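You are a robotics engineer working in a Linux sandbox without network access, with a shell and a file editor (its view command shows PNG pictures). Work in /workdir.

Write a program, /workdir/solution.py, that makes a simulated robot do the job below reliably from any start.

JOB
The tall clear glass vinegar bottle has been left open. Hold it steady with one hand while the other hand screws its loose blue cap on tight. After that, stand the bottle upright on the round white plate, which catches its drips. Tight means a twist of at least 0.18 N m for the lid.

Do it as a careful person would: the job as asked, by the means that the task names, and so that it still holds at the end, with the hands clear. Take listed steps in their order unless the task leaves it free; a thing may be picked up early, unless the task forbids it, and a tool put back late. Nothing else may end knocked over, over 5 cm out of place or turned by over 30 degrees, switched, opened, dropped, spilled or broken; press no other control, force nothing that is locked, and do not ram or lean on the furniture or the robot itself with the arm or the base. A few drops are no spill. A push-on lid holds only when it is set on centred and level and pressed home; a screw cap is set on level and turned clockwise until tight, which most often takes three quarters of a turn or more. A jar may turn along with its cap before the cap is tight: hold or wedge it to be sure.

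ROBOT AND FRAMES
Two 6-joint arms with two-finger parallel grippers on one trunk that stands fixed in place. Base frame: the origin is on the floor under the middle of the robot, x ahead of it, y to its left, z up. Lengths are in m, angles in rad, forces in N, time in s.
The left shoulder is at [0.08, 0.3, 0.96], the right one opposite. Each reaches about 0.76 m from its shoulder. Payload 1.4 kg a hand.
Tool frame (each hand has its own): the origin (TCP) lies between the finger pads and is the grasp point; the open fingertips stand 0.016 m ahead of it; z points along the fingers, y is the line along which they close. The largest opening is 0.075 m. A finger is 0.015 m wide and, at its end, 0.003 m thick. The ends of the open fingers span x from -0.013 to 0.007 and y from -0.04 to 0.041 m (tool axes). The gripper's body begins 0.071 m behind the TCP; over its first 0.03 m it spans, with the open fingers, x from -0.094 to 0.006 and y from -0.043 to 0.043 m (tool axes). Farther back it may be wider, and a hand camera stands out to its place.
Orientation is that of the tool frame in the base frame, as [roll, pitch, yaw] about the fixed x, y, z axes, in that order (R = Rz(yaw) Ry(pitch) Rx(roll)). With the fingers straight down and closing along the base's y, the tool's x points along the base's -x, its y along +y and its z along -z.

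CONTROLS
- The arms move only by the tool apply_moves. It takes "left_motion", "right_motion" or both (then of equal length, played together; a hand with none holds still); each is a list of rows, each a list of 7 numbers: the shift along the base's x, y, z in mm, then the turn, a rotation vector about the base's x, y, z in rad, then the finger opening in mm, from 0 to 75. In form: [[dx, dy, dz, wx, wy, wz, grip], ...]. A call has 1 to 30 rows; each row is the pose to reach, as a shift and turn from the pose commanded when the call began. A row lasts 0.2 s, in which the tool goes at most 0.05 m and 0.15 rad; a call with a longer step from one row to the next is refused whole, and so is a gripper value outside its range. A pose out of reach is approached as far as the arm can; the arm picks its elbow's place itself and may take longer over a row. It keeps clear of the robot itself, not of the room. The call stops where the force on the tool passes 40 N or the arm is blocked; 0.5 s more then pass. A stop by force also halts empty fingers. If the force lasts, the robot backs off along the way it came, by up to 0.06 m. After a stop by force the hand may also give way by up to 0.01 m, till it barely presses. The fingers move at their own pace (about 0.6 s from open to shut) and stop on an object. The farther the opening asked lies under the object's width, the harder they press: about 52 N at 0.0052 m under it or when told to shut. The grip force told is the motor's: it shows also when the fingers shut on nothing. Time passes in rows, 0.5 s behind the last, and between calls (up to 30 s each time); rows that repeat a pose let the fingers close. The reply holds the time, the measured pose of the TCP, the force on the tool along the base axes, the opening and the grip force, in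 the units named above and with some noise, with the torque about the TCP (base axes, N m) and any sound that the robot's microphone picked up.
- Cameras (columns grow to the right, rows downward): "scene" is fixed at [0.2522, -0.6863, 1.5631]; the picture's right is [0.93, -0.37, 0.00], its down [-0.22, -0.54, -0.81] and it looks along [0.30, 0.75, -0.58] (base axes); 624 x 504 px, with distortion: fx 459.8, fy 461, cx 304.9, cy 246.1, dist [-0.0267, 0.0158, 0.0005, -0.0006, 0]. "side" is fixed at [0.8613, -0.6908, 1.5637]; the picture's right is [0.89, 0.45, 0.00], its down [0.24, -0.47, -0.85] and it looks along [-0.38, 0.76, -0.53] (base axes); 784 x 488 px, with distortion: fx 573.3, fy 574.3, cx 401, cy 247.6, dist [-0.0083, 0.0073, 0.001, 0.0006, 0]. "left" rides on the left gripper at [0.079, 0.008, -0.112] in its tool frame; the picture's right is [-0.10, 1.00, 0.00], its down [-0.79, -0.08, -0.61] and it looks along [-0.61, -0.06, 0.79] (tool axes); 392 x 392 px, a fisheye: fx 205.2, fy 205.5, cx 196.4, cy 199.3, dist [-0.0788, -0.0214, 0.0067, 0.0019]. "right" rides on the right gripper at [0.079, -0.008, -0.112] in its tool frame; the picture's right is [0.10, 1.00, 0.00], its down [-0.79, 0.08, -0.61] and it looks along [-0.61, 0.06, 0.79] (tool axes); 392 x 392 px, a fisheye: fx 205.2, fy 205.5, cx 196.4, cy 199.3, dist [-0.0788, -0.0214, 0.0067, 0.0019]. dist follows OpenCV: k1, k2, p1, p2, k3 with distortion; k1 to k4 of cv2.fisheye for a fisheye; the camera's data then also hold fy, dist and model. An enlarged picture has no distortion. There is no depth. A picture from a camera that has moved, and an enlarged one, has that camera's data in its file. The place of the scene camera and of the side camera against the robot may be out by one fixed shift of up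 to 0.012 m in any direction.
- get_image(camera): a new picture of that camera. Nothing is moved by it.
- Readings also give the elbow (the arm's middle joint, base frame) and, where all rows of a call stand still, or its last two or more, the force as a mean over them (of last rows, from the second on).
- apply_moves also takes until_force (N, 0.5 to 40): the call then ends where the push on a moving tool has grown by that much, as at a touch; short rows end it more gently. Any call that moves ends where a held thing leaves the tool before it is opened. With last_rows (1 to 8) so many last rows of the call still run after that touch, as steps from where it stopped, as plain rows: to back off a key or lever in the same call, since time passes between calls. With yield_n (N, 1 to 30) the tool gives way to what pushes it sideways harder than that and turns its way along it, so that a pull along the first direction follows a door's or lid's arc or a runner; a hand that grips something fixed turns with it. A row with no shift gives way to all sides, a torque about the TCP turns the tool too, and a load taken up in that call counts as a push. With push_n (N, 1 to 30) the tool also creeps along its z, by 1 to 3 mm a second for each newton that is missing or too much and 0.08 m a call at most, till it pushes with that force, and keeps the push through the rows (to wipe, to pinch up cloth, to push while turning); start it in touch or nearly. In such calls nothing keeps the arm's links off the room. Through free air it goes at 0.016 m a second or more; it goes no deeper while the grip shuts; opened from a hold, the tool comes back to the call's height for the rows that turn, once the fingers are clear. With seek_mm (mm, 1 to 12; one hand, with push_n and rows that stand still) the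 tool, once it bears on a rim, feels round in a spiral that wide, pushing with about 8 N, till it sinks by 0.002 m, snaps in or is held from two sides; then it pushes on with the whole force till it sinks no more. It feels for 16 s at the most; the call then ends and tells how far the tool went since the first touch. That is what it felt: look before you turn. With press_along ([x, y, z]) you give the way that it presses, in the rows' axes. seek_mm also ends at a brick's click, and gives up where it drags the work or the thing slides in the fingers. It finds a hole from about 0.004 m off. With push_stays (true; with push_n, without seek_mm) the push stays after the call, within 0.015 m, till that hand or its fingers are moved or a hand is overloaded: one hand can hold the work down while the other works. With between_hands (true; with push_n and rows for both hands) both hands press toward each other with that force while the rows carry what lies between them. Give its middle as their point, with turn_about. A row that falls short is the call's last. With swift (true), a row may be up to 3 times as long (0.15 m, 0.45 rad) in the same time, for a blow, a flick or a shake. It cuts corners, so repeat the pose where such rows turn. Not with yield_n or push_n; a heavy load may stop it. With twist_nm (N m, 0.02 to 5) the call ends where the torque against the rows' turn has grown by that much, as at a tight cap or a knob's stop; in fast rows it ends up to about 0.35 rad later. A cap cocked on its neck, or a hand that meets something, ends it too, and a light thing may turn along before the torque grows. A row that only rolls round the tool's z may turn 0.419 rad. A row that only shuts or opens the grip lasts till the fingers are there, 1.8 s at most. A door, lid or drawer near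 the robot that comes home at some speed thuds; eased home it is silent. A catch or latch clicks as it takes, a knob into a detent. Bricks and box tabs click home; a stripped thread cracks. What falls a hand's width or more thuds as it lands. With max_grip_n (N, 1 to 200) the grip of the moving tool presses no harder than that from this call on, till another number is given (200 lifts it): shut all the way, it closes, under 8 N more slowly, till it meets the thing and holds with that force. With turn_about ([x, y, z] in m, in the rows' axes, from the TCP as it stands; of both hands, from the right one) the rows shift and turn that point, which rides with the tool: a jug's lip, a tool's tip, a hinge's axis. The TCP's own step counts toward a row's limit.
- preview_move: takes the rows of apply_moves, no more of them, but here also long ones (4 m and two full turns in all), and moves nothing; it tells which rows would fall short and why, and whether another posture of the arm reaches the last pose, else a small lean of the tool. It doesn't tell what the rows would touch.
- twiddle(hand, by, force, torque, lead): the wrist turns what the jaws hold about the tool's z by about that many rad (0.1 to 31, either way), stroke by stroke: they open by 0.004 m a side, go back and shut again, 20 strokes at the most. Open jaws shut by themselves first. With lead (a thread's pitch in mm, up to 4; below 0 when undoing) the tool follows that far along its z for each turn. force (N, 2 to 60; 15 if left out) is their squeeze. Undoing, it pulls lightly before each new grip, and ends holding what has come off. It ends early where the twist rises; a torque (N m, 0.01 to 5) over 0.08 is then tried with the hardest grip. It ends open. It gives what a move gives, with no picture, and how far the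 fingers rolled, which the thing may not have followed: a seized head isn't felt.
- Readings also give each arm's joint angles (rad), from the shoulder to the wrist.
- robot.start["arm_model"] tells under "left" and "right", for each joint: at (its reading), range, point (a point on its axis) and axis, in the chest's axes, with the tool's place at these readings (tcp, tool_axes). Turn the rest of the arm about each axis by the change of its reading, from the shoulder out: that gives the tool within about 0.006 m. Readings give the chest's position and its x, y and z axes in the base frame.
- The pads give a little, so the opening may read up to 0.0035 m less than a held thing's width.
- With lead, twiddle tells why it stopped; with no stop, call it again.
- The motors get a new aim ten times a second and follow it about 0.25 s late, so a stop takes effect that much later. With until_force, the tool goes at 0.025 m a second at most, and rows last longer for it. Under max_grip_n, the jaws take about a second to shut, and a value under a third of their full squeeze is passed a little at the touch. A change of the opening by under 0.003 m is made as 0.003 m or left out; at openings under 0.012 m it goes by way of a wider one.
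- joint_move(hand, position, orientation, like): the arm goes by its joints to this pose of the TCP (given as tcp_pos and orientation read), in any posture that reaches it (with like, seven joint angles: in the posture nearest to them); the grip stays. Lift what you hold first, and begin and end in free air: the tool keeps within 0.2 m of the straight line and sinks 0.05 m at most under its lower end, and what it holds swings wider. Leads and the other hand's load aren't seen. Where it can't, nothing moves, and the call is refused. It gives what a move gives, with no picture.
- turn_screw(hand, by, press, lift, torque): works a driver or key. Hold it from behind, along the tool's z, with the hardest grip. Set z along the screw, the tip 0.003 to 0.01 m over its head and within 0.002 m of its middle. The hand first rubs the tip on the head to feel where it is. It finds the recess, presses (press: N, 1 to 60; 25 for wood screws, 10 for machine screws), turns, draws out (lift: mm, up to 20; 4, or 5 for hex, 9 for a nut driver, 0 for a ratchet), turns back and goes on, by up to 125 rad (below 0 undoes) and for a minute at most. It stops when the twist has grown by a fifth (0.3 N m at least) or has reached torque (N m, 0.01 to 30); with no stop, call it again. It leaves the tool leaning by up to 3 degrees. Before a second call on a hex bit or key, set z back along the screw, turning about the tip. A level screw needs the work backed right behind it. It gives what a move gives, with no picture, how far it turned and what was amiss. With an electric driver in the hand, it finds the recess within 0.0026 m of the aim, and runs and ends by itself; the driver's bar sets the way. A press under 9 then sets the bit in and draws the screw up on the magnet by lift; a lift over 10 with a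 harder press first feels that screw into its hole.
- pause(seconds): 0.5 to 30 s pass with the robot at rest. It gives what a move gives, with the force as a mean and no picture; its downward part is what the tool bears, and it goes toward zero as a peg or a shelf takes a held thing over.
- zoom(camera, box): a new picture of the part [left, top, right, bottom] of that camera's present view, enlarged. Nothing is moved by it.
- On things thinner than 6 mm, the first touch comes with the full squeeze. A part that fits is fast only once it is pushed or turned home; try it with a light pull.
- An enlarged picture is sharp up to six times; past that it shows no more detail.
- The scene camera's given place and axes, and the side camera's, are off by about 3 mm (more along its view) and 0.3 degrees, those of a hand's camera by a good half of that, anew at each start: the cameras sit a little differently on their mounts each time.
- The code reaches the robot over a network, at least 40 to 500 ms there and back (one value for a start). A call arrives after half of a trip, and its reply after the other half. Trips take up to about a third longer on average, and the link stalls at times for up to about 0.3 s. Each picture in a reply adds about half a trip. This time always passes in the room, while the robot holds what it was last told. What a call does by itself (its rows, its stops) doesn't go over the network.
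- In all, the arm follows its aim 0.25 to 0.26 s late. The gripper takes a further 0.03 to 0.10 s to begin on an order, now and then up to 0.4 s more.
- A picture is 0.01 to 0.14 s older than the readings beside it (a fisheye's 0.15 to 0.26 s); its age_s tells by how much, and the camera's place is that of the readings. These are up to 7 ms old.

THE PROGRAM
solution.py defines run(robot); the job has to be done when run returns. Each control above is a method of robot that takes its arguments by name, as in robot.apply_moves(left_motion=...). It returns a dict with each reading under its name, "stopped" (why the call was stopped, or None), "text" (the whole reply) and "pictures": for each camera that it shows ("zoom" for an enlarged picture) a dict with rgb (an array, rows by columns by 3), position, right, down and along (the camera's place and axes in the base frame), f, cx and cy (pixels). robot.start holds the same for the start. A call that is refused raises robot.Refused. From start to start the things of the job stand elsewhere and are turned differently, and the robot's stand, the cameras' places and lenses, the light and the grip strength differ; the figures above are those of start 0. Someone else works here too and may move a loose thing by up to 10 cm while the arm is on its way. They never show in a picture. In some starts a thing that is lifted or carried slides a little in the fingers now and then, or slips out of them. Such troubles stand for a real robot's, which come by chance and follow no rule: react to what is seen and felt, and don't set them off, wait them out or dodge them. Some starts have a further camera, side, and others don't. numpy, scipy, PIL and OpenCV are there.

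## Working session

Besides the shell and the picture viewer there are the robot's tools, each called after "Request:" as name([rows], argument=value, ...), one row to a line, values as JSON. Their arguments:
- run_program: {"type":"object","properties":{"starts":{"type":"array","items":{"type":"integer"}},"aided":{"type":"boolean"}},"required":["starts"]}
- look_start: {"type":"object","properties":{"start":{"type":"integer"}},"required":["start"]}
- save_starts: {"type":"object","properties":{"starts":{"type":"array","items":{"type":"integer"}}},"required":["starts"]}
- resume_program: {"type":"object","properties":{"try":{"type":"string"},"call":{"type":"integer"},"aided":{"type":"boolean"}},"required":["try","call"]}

Start 0 reads:
clock: 0.0
left_tcp_pos: [0.3979, 0.3005, 0.8855]
left_orientation: [3.138, 0.006, 3.136]
left_ft_force: [0.0, 0.1, 0.8]
left_moment: [0.0, 0.02, -0.01]
left_gripper_width: 0.0749
left_gripper_force: 0.1
left_joint angles: [0.002, 0.464, 0.0, 1.627, 1.045, 1.574, -0.003]
left_elbow: [0.198, 0.3001, 1.196]
right_tcp_pos: [0.3974, -0.3031, 0.8846]
right_orientation: [-3.135, 0.002, 3.141]
right_ft_force: [-0.5, -1.1, 0.4]
right_moment: [0.01, 0.0, 0.01]
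right_gripper_width: 0.0749
right_gripper_force: 0.0
right_joint angles: [-0.005, 0.468, 0.0, 1.628, 1.044, 1.578, -0.005]
right_elbow: [0.1991, -0.3009, 1.196]
chest position: [-0.0, 0.0, 0.9601]
chest axes: [[1.0, 0.0, 0.0], [0.0, 1.0, 0.0], [0.0, 0.0, 1.0]]
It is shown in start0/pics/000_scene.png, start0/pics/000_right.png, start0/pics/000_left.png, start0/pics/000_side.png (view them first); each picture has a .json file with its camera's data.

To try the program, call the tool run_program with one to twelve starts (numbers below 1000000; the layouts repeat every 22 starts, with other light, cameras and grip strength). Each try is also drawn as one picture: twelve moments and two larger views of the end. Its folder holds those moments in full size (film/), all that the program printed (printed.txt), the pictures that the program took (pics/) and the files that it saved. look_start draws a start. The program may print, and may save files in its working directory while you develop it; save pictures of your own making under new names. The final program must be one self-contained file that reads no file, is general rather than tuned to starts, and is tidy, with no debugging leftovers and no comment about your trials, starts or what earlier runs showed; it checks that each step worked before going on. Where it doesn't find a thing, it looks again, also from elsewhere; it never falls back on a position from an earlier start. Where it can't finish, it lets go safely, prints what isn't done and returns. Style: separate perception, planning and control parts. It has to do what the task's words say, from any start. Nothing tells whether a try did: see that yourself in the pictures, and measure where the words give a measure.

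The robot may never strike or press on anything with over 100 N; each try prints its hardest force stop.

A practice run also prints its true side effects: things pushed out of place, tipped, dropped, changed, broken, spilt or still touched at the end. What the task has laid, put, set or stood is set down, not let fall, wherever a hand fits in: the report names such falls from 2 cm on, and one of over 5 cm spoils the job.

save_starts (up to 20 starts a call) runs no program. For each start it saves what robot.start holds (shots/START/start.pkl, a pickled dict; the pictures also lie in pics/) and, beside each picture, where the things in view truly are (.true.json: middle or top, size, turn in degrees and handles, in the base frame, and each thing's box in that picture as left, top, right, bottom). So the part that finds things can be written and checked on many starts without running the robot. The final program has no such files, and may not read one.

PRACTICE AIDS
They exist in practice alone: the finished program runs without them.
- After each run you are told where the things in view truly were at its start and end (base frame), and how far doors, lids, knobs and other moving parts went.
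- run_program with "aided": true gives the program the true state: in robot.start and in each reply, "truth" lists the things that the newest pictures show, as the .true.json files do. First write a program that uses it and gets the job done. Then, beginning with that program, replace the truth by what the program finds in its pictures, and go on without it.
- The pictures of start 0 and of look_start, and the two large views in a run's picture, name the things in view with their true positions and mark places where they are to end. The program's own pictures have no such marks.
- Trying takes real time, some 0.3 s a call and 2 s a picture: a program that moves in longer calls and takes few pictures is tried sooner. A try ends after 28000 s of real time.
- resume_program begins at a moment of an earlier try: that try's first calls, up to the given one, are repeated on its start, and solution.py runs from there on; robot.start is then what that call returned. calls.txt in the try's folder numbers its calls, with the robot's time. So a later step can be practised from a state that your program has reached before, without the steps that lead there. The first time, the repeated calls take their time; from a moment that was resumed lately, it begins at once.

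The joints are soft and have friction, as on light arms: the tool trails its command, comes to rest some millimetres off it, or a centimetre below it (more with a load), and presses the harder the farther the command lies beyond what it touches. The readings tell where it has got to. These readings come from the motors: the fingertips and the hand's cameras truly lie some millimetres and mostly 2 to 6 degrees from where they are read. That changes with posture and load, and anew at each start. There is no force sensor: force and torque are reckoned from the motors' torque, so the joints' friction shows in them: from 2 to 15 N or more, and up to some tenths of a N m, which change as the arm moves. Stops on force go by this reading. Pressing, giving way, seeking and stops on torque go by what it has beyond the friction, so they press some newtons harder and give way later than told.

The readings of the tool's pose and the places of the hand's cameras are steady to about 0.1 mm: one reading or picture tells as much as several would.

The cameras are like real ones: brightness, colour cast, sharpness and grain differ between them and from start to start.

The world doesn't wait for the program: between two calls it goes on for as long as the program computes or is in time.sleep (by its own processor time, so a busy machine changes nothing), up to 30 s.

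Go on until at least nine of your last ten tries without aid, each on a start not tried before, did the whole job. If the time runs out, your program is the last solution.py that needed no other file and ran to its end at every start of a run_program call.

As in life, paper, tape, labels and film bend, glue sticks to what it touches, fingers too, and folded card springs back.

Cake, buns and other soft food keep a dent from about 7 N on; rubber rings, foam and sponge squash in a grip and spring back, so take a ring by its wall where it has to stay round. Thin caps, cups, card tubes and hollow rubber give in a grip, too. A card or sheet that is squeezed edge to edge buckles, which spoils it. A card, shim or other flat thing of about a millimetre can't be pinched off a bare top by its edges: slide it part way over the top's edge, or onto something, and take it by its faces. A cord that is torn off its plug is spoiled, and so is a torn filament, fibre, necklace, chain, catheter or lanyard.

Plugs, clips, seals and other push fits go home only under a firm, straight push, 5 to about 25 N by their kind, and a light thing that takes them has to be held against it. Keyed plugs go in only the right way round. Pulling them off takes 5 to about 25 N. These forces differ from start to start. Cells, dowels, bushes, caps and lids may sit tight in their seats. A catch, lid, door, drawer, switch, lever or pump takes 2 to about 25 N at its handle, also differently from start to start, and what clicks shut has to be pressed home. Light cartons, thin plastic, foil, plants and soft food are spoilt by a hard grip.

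```bash
cd /workdir; ls -laR . | head -50; cat start0/pics/*.json; nproc; free -g; python3 -c "import cv2, scipy, numpy; print(cv2.__version__, scipy.__version__, numpy.__version__)"
```

```text
.:
total 16
drwxr-xr-x  4 agent agent 4096 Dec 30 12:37 .
drwxr-xr-x 22 root  root  4096 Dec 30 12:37 ..
drwxr-xr-x  2 agent agent 4096 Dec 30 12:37 pics
drwxr-xr-x  3 agent agent 4096 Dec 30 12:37 start0

./pics:
total 8
drwxr-xr-x 2 agent agent 4096 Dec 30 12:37 .
drwxr-xr-x 4 agent agent 4096 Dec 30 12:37 ..

./start0:
total 12
drwxr-xr-x 3 agent agent 4096 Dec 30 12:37 .
drwxr-xr-x 4 agent agent 4096 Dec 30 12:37 ..
drwxr-xr-x 2 agent agent 4096 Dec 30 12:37 pics

./start0/pics:
total 1472
drwxr-xr-x 2 agent agent   4096 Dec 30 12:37 .
drwxr-xr-x 3 agent agent   4096 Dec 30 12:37 ..
-rw-r--r-- 1 agent agent    276 Jan  1  1970 000_left.json
-rw-r--r-- 1 agent agent 225031 Jan  1  1970 000_left.png
-rw-r--r-- 1 agent agent    277 Jan  1  1970 000_right.json
-rw-r--r-- 1 agent agent 230211 Jan  1  1970 000_right.png
-rw-r--r-- 1 agent agent    276 Jan  1  1970 000_scene.json
-rw-r--r-- 1 agent agent 470318 Jan  1  1970 000_scene.png
-rw-r--r-- 1 agent agent    274 Jan  1  1970 000_side.json
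-rw-r--r-- 1 agent agent 551084 Jan  1  1970 000_side.png
{"position": [0.3189, 0.3081, 0.9969], "right": [0.1025, 0.9947, 0.0057], "down": [0.7829, -0.0842, 0.6164], "along": [0.6136, -0.0587, -0.7874], "f": 205.2, "cx": 196.4, "cy": 199.3, "fy": 205.5, "dist": [-0.0788, -0.0214, 0.0067, 0.0019], "model": "fisheye", "age_s": 0.195}{"position": [0.3176, -0.3102, 0.9973], "right": [-0.0979, 0.9952, -0.0056], "down": [0.7852, 0.0806, 0.6138], "along": [0.6114, 0.0557, -0.7894], "f": 205.2, "cx": 196.4, "cy": 199.3, "fy": 205.5, "dist": [-0.0788, -0.0214, 0.0067, 0.0019], "model": "fisheye", "age_s": 0.235}{"position": [0.2522, -0.6863, 1.5631], "right": [0.928, -0.3726, 0.0], "down": [-0.2178, -0.5424, -0.8114], "along": [0.3023, 0.753, -0.5845], "f": 459.8, "cx": 304.9, "cy": 246.1, "fy": 461.0, "dist": [-0.0267, 0.0158, 0.0005, -0.0006, 0], "model": "radial", "age_s": 0.123}{"position": [0.8613, -0.6908, 1.5637], "right": [0.8923, 0.4515, 0.0], "down": [0.2393, -0.473, -0.8479], "along": [-0.3828, 0.7566, -0.5301], "f": 573.3, "cx": 401.0, "cy": 247.6, "fy": 574.3, "dist": [-0.0083, 0.0073, 0.001, 0.0006, 0], "model": "radial", "age_s": 0.125}2
               total        used        free      shared  buff/cache   available
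Mem:               3           0           3           0           0           3
Swap:              0           0           0
4.12.0 1.16.1 2.3.5
```

View /workdir/start0/pics/000_scene.png

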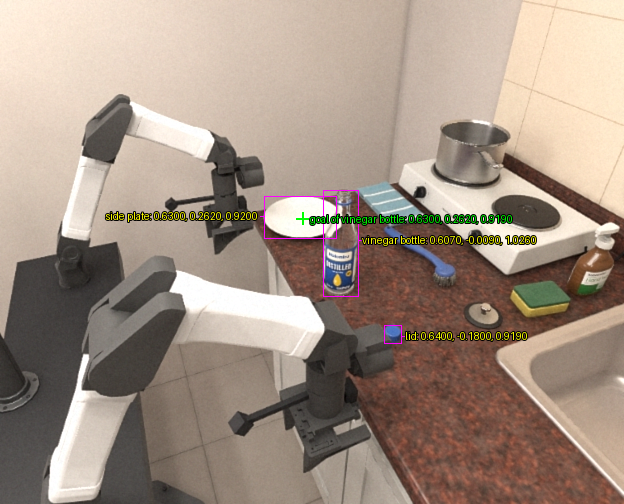

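View /workdir/start0/pics/000_side.png

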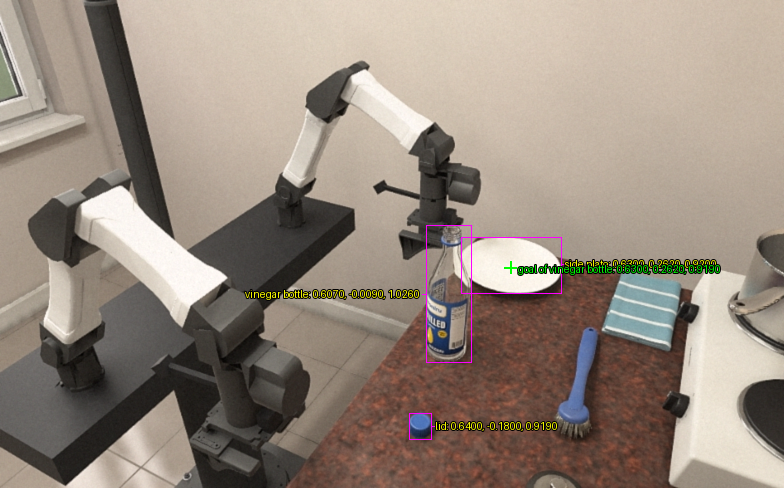

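View /workdir/start0/pics/000_left.png

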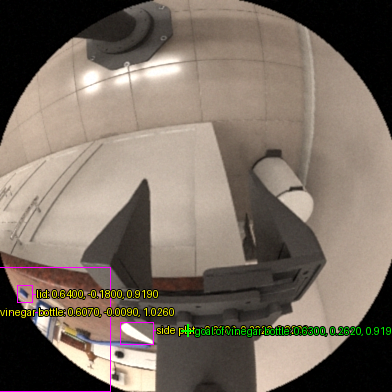

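View /workdir/start0/pics/000_right.png

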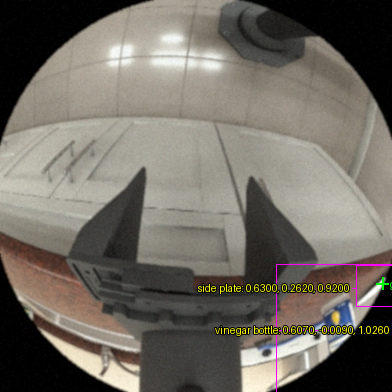

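Request:
save_starts(starts=[0,1,2,3,4,5,6,7,8,9,10,11,12,13,14,15,16,17,18,19])

```text
shots/0: start.pkl, pics/000_scene.true.json, pics/000_right.true.json, pics/000_left.true.json, pics/000_side.true.json
shots/1: start.pkl, pics/000_scene.true.json, pics/000_right.true.json, pics/000_left.true.json, pics/000_side.true.json
shots/2: start.pkl, pics/000_scene.true.json, pics/000_right.true.json, pics/000_left.true.json, pics/000_side.true.json
shots/3: start.pkl, pics/000_scene.true.json, pics/000_right.true.json, pics/000_left.true.json, pics/000_side.true.json
shots/4: start.pkl, pics/000_scene.true.json, pics/000_right.true.json, pics/000_left.true.json, pics/000_side.true.json
shots/5: start.pkl, pics/000_scene.true.json, pics/000_right.true.json, pics/000_left.true.json, pics/000_side.true.json
shots/6: start.pkl, pics/000_scene.true.json, pics/000_right.true.json, pics/000_left.true.json, pics/000_side.true.json
shots/7: start.pkl, pics/000_scene.true.json, pics/000_right.true.json, pics/000_left.true.json, pics/000_side.true.json
shots/8: start.pkl, pics/000_scene.true.json, pics/000_right.true.json, pics/000_left.true.json, pics/000_side.true.json
shots/9: start.pkl, pics/000_scene.true.json, pics/000_right.true.json, pics/000_left.true.json, pics/000_side.true.json
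shots/10: start.pkl, pics/000_scene.true.json, pics/000_right.true.json, pics/000_left.true.json, pics/000_side.true.json
shots/11: start.pkl, pics/000_scene.true.json, pics/000_right.true.json, pics/000_left.true.json, pics/000_side.true.json
shots/12: start.pkl, pics/000_scene.true.json, pics/000_right.true.json, pics/000_left.true.json, pics/000_side.true.json
shots/13: start.pkl, pics/000_scene.true.json, pics/000_right.true.json, pics/000_left.true.json, pics/000_side.true.json
shots/14: start.pkl, pics/000_scene.true.json, pics/000_right.true.json, pics/000_left.true.json, pics/000_side.true.json
shots/15: start.pkl, pics/000_scene.true.json, pics/000_right.true.json, pics/000_left.true.json, pics/000_side.true.json
shots/16: start.pkl, pics/000_scene.true.json, pics/000_right.true.json, pics/000_left.true.json, pics/000_side.true.json
shots/17: start.pkl, pics/000_scene.true.json, pics/000_right.true.json, pics/000_left.true.json, pics/000_side.true.json
shots/18: start.pkl, pics/000_scene.true.json, pics/000_right.true.json, pics/000_left.true.json, pics/000_side.true.json
shots/19: start.pkl, pics/000_scene.true.json, pics/000_right.true.json, pics/000_left.true.json, pics/000_side.true.json
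```

```bash
cd /workdir; ls -R shots | head -40
```

```text
shots:
0
1
10
11
12
13
14
15
16
17
18
19
2
3
4
5
6
7
8
9

shots/0:
pics
start.pkl

shots/0/pics:
000_left.json
000_left.png
000_left.true.json
000_right.json
000_right.png
000_right.true.json
000_scene.json
000_scene.png
000_scene.true.json
000_side.json
000_side.png
000_side.true.json
```

Request:
save_starts(starts=[20,21,22,23,24,25,26,27,28,29,30,31,32,33,34,35,36,37,38,39])

```text
shots/20: start.pkl, pics/000_scene.true.json, pics/000_right.true.json, pics/000_left.true.json, pics/000_side.true.json
shots/21: start.pkl, pics/000_scene.true.json, pics/000_right.true.json, pics/000_left.true.json, pics/000_side.true.json
shots/22: start.pkl, pics/000_scene.true.json, pics/000_right.true.json, pics/000_left.true.json, pics/000_side.true.json
shots/23: start.pkl, pics/000_scene.true.json, pics/000_right.true.json, pics/000_left.true.json, pics/000_side.true.json
shots/24: start.pkl, pics/000_scene.true.json, pics/000_right.true.json, pics/000_left.true.json, pics/000_side.true.json
shots/25: start.pkl, pics/000_scene.true.json, pics/000_right.true.json, pics/000_left.true.json, pics/000_side.true.json
shots/26: start.pkl, pics/000_scene.true.json, pics/000_right.true.json, pics/000_left.true.json, pics/000_side.true.json
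shots/27: start.pkl, pics/000_scene.true.json, pics/000_right.true.json, pics/000_left.true.json, pics/000_side.true.json
shots/28: start.pkl, pics/000_scene.true.json, pics/000_right.true.json, pics/000_left.true.json, pics/000_side.true.json
shots/29: start.pkl, pics/000_scene.true.json, pics/000_right.true.json, pics/000_left.true.json, pics/000_side.true.json
shots/30: start.pkl, pics/000_scene.true.json, pics/000_right.true.json, pics/000_left.true.json, pics/000_side.true.json
shots/31: start.pkl, pics/000_scene.true.json, pics/000_right.true.json, pics/000_left.true.json, pics/000_side.true.json
shots/32: start.pkl, pics/000_scene.true.json, pics/000_right.true.json, pics/000_left.true.json, pics/000_side.true.json
shots/33: start.pkl, pics/000_scene.true.json, pics/000_right.true.json, pics/000_left.true.json, pics/000_side.true.json
shots/34: start.pkl, pics/000_scene.true.json, pics/000_right.true.json, pics/000_left.true.json, pics/000_side.true.json
shots/35: start.pkl, pics/000_scene.true.json, pics/000_right.true.json, pics/000_left.true.json, pics/000_side.true.json
shots/36: start.pkl, pics/000_scene.true.json, pics/000_right.true.json, pics/000_left.true.json, pics/000_side.true.json
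shots/37: start.pkl, pics/000_scene.true.json, pics/000_right.true.json, pics/000_left.true.json, pics/000_side.true.json
shots/38: start.pkl, pics/000_scene.true.json, pics/000_right.true.json, pics/000_left.true.json, pics/000_side.true.json
shots/39: start.pkl, pics/000_scene.true.json, pics/000_right.true.json, pics/000_left.true.json, pics/000_side.true.json
```

```bash
cd /workdir; cat shots/0/pics/000_scene.true.json; echo; python3 -c "
import pickle, numpy as np
s=pickle.load(open('shots/0/start.pkl','rb'))
for k,v in s.items():
    if k=='pictures':
        for c,p in v.items(): print(c,{a:(b if a!='rgb' else b.shape) for a,b in p.items()})
    else: print(k,':',v)
"
```

```text
{"time_s": 0.0, "things": [{"name": "vinegar bottle", "centre": [0.607, -0.009, 1.026], "size": [0.066, 0.066, 0.233], "yaw": -33.0, "tilt": 0, "foot_top_z": [0.91, 1.143], "box": [323, 190, 358, 296]}, {"name": "side plate", "centre": [0.63, 0.262, 0.92], "size": [0.2, 0.197, 0.02], "yaw": 33.0, "tilt": 0, "foot_top_z": [0.91, 0.93], "box": [264, 196, 336, 238]}, {"name": "lid", "centre": [0.64, -0.18, 0.919], "size": [0.032, 0.032, 0.018], "yaw": -90.0, "tilt": 0, "foot_top_z": [0.91, 0.928], "box": [384, 325, 401, 343]}]}
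stopped : None
text : clock: 0.0
left_tcp_pos: [0.3979, 0.3005, 0.8855]
left_orientation: [3.138, 0.006, 3.136]
left_ft_force: [0.0, 0.1, 0.8]
left_moment: [0.0, 0.02, -0.01]
left_gripper_width: 0.0749
left_gripper_force: 0.1
left_joint angles: [0.002, 0.464, 0.0, 1.627, 1.045, 1.574, -0.003]
left_elbow: [0.198, 0.3001, 1.196]
right_tcp_pos: [0.3974, -0.3031, 0.8846]
right_orientation: [-3.135, 0.002, 3.141]
right_ft_force: [-0.5, -1.1, 0.4]
right_moment: [0.01, 0.0, 0.01]
right_gripper_width: 0.0749
right_gripper_force: 0.0
right_joint angles: [-0.005, 0.468, 0.0, 1.628, 1.044, 1.578, -0.005]
right_elbow: [0.1991, -0.3009, 1.196]
chest position: [-0.0, 0.0, 0.9601]
chest axes: [[1.0, 0.0, 0.0], [0.0, 1.0, 0.0], [0.0, 0.0, 1.0]]
clock : 0.0
left_tcp_pos : [0.3979, 0.3005, 0.8855]
left_orientation : [3.138, 0.006, 3.136]
left_ft_force : [0.0, 0.1, 0.8]
left_moment : [0.0, 0.02, -0.01]
left_gripper_width : 0.0749
left_gripper_force : 0.1
left_joint angles : [0.002, 0.464, 0.0, 1.627, 1.045, 1.574, -0.003]
left_elbow : [0.198, 0.3001, 1.196]
right_tcp_pos : [0.3974, -0.3031, 0.8846]
right_orientation : [-3.135, 0.002, 3.141]
right_ft_force : [-0.5, -1.1, 0.4]
right_moment : [0.01, 0.0, 0.01]
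right_gripper_width : 0.0749
right_gripper_force : 0.0
right_joint angles : [-0.005, 0.468, 0.0, 1.628, 1.044, 1.578, -0.005]
right_elbow : [0.1991, -0.3009, 1.196]
chest position : [-0.0, 0.0, 0.9601]
chest axes : [[1.0, 0.0, 0.0], [0.0, 1.0, 0.0], [0.0, 0.0, 1.0]]
scene {'position': array([ 0.2522, -0.6863,  1.5631]), 'right': array([ 0.928 , -0.3726,  0.    ]), 'down': array([-0.2178, -0.5424, -0.8114]), 'along': array([ 0.3023,  0.753 , -0.5845]), 'f': 459.8, 'cx': 304.9, 'cy': 246.1, 'fy': 461.0, 'dist': array([-0.0267,  0.0158,  0.0005, -0.0006,  0.    ]), 'model': 'radial', 'age_s': 0.123, 'rgb': (504, 624, 3)}
right {'position': array([ 0.3176, -0.3102,  0.9973]), 'right': array([-0.0979,  0.9952, -0.0056]), 'down': array([0.7852, 0.0806, 0.6138]), 'along': array([ 0.6114,  0.0557, -0.7894]), 'f': 205.2, 'cx': 196.4, 'cy': 199.3, 'fy': 205.5, 'dist': array([-0.0788, -0.0214,  0.0067,  0.0019]), 'model': 'fisheye', 'age_s': 0.235, 'rgb': (392, 392, 3)}
left {'position': array([0.3189, 0.3081, 0.9969]), 'right': array([0.1025, 0.9947, 0.0057]), 'down': array([ 0.7829, -0.0842,  0.6164]), 'along': array([ 0.6136, -0.0587, -0.7874]), 'f': 205.2, 'cx': 196.4, 'cy': 199.3, 'fy': 205.5, 'dist': array([-0.0788, -0.0214,  0.0067,  0.0019]), 'model': 'fisheye', 'age_s': 0.195, 'rgb': (392, 392, 3)}
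side {'position': array([ 0.8613, -0.6908,  1.5637]), 'right': array([0.8923, 0.4515, 0.    ]), 'down': array([ 0.2393, -0.473 , -0.8479]), 'along': array([-0.3828,  0.7566, -0.5301]), 'f': 573.3, 'cx': 401.0, 'cy': 247.6, 'fy': 574.3, 'dist': array([-0.0083,  0.0073,  0.001 ,  0.0006,  0.    ]), 'model': 'radial', 'age_s': 0.125, 'rgb': (488, 784, 3)}
arm_model : {'left': {'at': [0.00122, 0.46478, 0.0, 1.62734, 1.04475, 1.57429, -0.00384], 'range': [[-2.58309, 3.01942], [-1.53589, 2.05949], [0.0, 0.0], [0.03491, 3.05433], [-1.53589, 1.53589], [0.03491, 3.10669], [-2.05949, 2.05949]], 'point': [[0.06, 0.3, -0.0409], [0.08, 0.3, 0.0], [0.08, 0.3, 0.0], [0.1983, 0.2998, 0.236], [0.4407, 0.2995, 0.166], [0.4805, 0.2995, 0.0922], [0.4412, 0.2997, 0.0567]], 'axis': [[0.0, 0.0, -1.0], [0.0012, 1.0, 0.0], [0.0, 0.0, 0.0], [0.0012, 1.0, 0.0], [0.0012, 1.0, 0.0], [1.0, -0.0012, 0.0047], [-0.0047, -0.0035, 1.0]], 'slides': [False, False, False, False, False, False, False], 'tcp': [0.3978, 0.3004, -0.0745], 'tool_axes': [[-1.0, 0.0051, -0.0047], [0.005, 1.0, 0.0035], [0.0047, 0.0035, -1.0]]}, 'right': {'at': [-0.00506, 0.46792, 0.0, 1.62752, 1.04441, 1.5776, -0.00524], 'range': [[-2.58309, 3.01942], [-1.53589, 2.05949], [0.0, 0.0], [0.03491, 3.05433], [-1.53589, 1.53589], [0.03491, 3.10669], [-2.05949, 2.05949]], 'point': [[0.06, -0.3, -0.0409], [0.08, -0.3001, 0.0], [0.08, -0.3001, 0.0], [0.1991, -0.3007, 0.2356], [0.4412, -0.3019, 0.1648], [0.4808, -0.3021, 0.0909], [0.4414, -0.3022, 0.0555]], 'axis': [[0.0, 0.0, 1.0], [0.0051, 1.0, 0.0], [0.0, 0.0, 0.0], [0.0051, 1.0, 0.0], [0.0051, 1.0, 0.0], [-1.0, 0.0051, -0.0018], [0.0017, -0.0068, -1.0]], 'slides': [False, False, False, False, False, False, False], 'tcp': [0.3976, -0.3031, -0.0755], 'tool_axes': [[-1.0, -0.0001, -0.0017], [-0.0001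, 1.0, -0.0068], [0.0017, -0.0068, -1.0]]}}
```

```bash
cd /workdir; mkdir -p dev; cat > dev/survey.py <<'E'
import pickle, json, numpy as np, cv2, glob
ims=[]
for i in range(40):
    s=pickle.load(open(f'shots/{i}/start.pkl','rb'))
    th={}
    for f in glob.glob(f'shots/{i}/pics/*.true.json'):
        for t in json.load(open(f))['things']: th[t['name']]=t
    p=s['pictures']['scene']
    print(i,'side' in s['pictures'],p['position'].round(2),p['rgb'].shape[:2],round(p['f']),s['left_tcp_pos'],s['right_tcp_pos'],s['chest position'])
    for n,t in th.items(): print('     ',n,t['centre'],t['size'],t['yaw'],t['tilt'],t['foot_top_z'])
    im=cv2.resize(p['rgb'][...,::-1].copy(),(480,380),interpolation=cv2.INTER_AREA)
    cv2.putText(im,str(i),(5,25),0,0.9,(0,255,255),2)
    ims.append(im)
for k in range(0,36,12):
    cv2.imwrite(f'dev/sheet{k}.png',np.vstack([np.hstack(ims[k+r*4:k+r*4+4]) for r in range(3)]))
E
python3 dev/survey.py
```

```text
0 True [ 0.25 -0.69  1.56] (504, 624) 460 [0.3979, 0.3005, 0.8855] [0.3974, -0.3031, 0.8846] [-0.0, 0.0, 0.9601]
      vinegar bottle [0.607, -0.009, 1.026] [0.066, 0.066, 0.233] -33.0 0 [0.91, 1.143]
      side plate [0.63, 0.262, 0.92] [0.2, 0.197, 0.02] 33.0 0 [0.91, 0.93]
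      lid [0.64, -0.18, 0.919] [0.032, 0.032, 0.018] -90.0 0 [0.91, 0.928]
1 True [ 0.17 -0.93  1.82] (504, 624) 667 [0.3987, 0.2991, 0.8852] [0.3989, -0.3029, 0.8845] [0.0001, 0.0, 0.96]
      vinegar bottle [0.685, -0.051, 1.026] [0.066, 0.066, 0.233] 15.0 0 [0.91, 1.143]
      side plate [0.689, 0.167, 0.92] [0.2, 0.197, 0.02] 27.0 0 [0.91, 0.93]
      lid [0.69, -0.18, 0.919] [0.032, 0.032, 0.018] -90.0 0 [0.91, 0.928]
2 True [ 0.23 -0.62  1.64] (504, 624) 505 [0.3971, 0.3007, 0.8847] [0.3951, -0.3004, 0.8843] [0.0001, -0.0002, 0.9599]
      vinegar bottle [0.572, -0.11, 1.026] [0.066, 0.066, 0.233] 64.0 0 [0.91, 1.143]
      side plate [0.631, 0.134, 0.92] [0.2, 0.197, 0.02] -40.0 0 [0.91, 0.93]
      lid [0.64, -0.23, 0.919] [0.032, 0.032, 0.018] -90.0 0 [0.91, 0.928]
      sink plug [0.84, -0.25, 0.924] [0.076, 0.076, 0.028] -90.0 0 [0.91, 0.938]
3 True [0.58 0.58 1.79] (504, 624) 580 [0.3985, 0.3034, 0.8854] [0.3968, -0.303, 0.8842] [0.0001, -0.0001, 0.96]
      vinegar bottle [0.598, -0.043, 1.026] [0.066, 0.066, 0.233] -158.0 0 [0.91, 1.143]
      side plate [0.658, 0.151, 0.92] [0.2, 0.197, 0.02] 168.0 0 [0.91, 0.93]
      lid [0.64, -0.18, 0.919] [0.032, 0.032, 0.018] -90.0 0 [0.91, 0.928]
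4 True [0.24 0.6  1.72] (504, 624) 476 [0.3986, 0.2993, 0.886] [0.3982, -0.2995, 0.8846] [-0.0002, 0.0, 0.9601]
      vinegar bottle [0.613, -0.085, 1.026] [0.066, 0.066, 0.233] 76.0 0 [0.91, 1.143]
      side plate [0.631, 0.21, 0.92] [0.2, 0.197, 0.02] 40.0 0 [0.91, 0.93]
      lid [0.64, -0.23, 0.919] [0.032, 0.032, 0.018] -90.0 0 [0.91, 0.928]
      sink plug [0.84, -0.25, 0.924] [0.076, 0.076, 0.028] -90.0 0 [0.91, 0.938]
5 True [0.05 0.   1.51] (504, 624) 328 [0.3965, 0.3013, 0.8854] [0.398, -0.2992, 0.8844] [0.0, 0.0001, 0.96]
      vinegar bottle [0.655, -0.065, 1.026] [0.066, 0.066, 0.233] -96.0 0 [0.91, 1.143]
      side plate [0.637, 0.167, 0.92] [0.2, 0.197, 0.02] -167.0 0 [0.91, 0.93]
      lid [0.64, -0.18, 0.919] [0.032, 0.032, 0.018] -90.0 0 [0.91, 0.928]
6 True [ 0.09 -0.5   1.66] (504, 624) 485 [0.3969, 0.3017, 0.8849] [0.3978, -0.3009, 0.8843] [0.0, 0.0001, 0.9601]
      vinegar bottle [0.65, -0.084, 1.026] [0.066, 0.066, 0.233] 48.0 0 [0.91, 1.143]
      side plate [0.689, 0.128, 0.92] [0.2, 0.197, 0.02] -177.0 0 [0.91, 0.93]
      lid [0.69, -0.18, 0.919] [0.032, 0.032, 0.018] -90.0 0 [0.91, 0.928]
7 True [0.24 0.66 1.65] (504, 624) 468 [0.398, 0.297, 0.885] [0.3976, -0.299, 0.884] [0.0001, 0.0, 0.9599]
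      vinegar bottle [0.635, -0.072, 1.026] [0.066, 0.066, 0.233] -110.0 0 [0.91, 1.143]
      side plate [0.678, 0.232, 0.92] [0.2, 0.197, 0.02] 5.0 0 [0.91, 0.93]
      lid [0.64, -0.23, 0.919] [0.032, 0.032, 0.018] -90.0 0 [0.91, 0.928]
      sink plug [0.84, -0.25, 0.924] [0.076, 0.076, 0.028] -90.0 0 [0.91, 0.938]
8 True [ 1.09 -0.46  1.64] (504, 624) 667 [0.4006, 0.2985, 0.8885] [0.3976, -0.2976, 0.8843] [0.0001, 0.0001, 0.9599]
      vinegar bottle [0.621, -0.055, 1.026] [0.066, 0.066, 0.233] 164.0 0 [0.91, 1.143]
      side plate [0.619, 0.154, 0.92] [0.2, 0.197, 0.02] -23.0 0 [0.91, 0.93]
      lid [0.64, -0.13, 0.919] [0.032, 0.032, 0.018] -90.0 0 [0.91, 0.928]Traceback (most recent call last):
  File "/workdir/dev/survey.py", line 10, in <module>
    for n,t in th.items(): print('     ',n,t['centre'],t['size'],t['yaw'],t['tilt'],t['foot_top_z'])
                                                       ~^^^^^^^^
KeyError: 'size'
```

View /workdir/dev/sheet0.png

```text
The path /workdir/dev/sheet0.png does not exist. Please provide a valid path.
```

View /workdir/dev/sheet12.png

```text
The path /workdir/dev/sheet12.png does not exist. Please provide a valid path.
```

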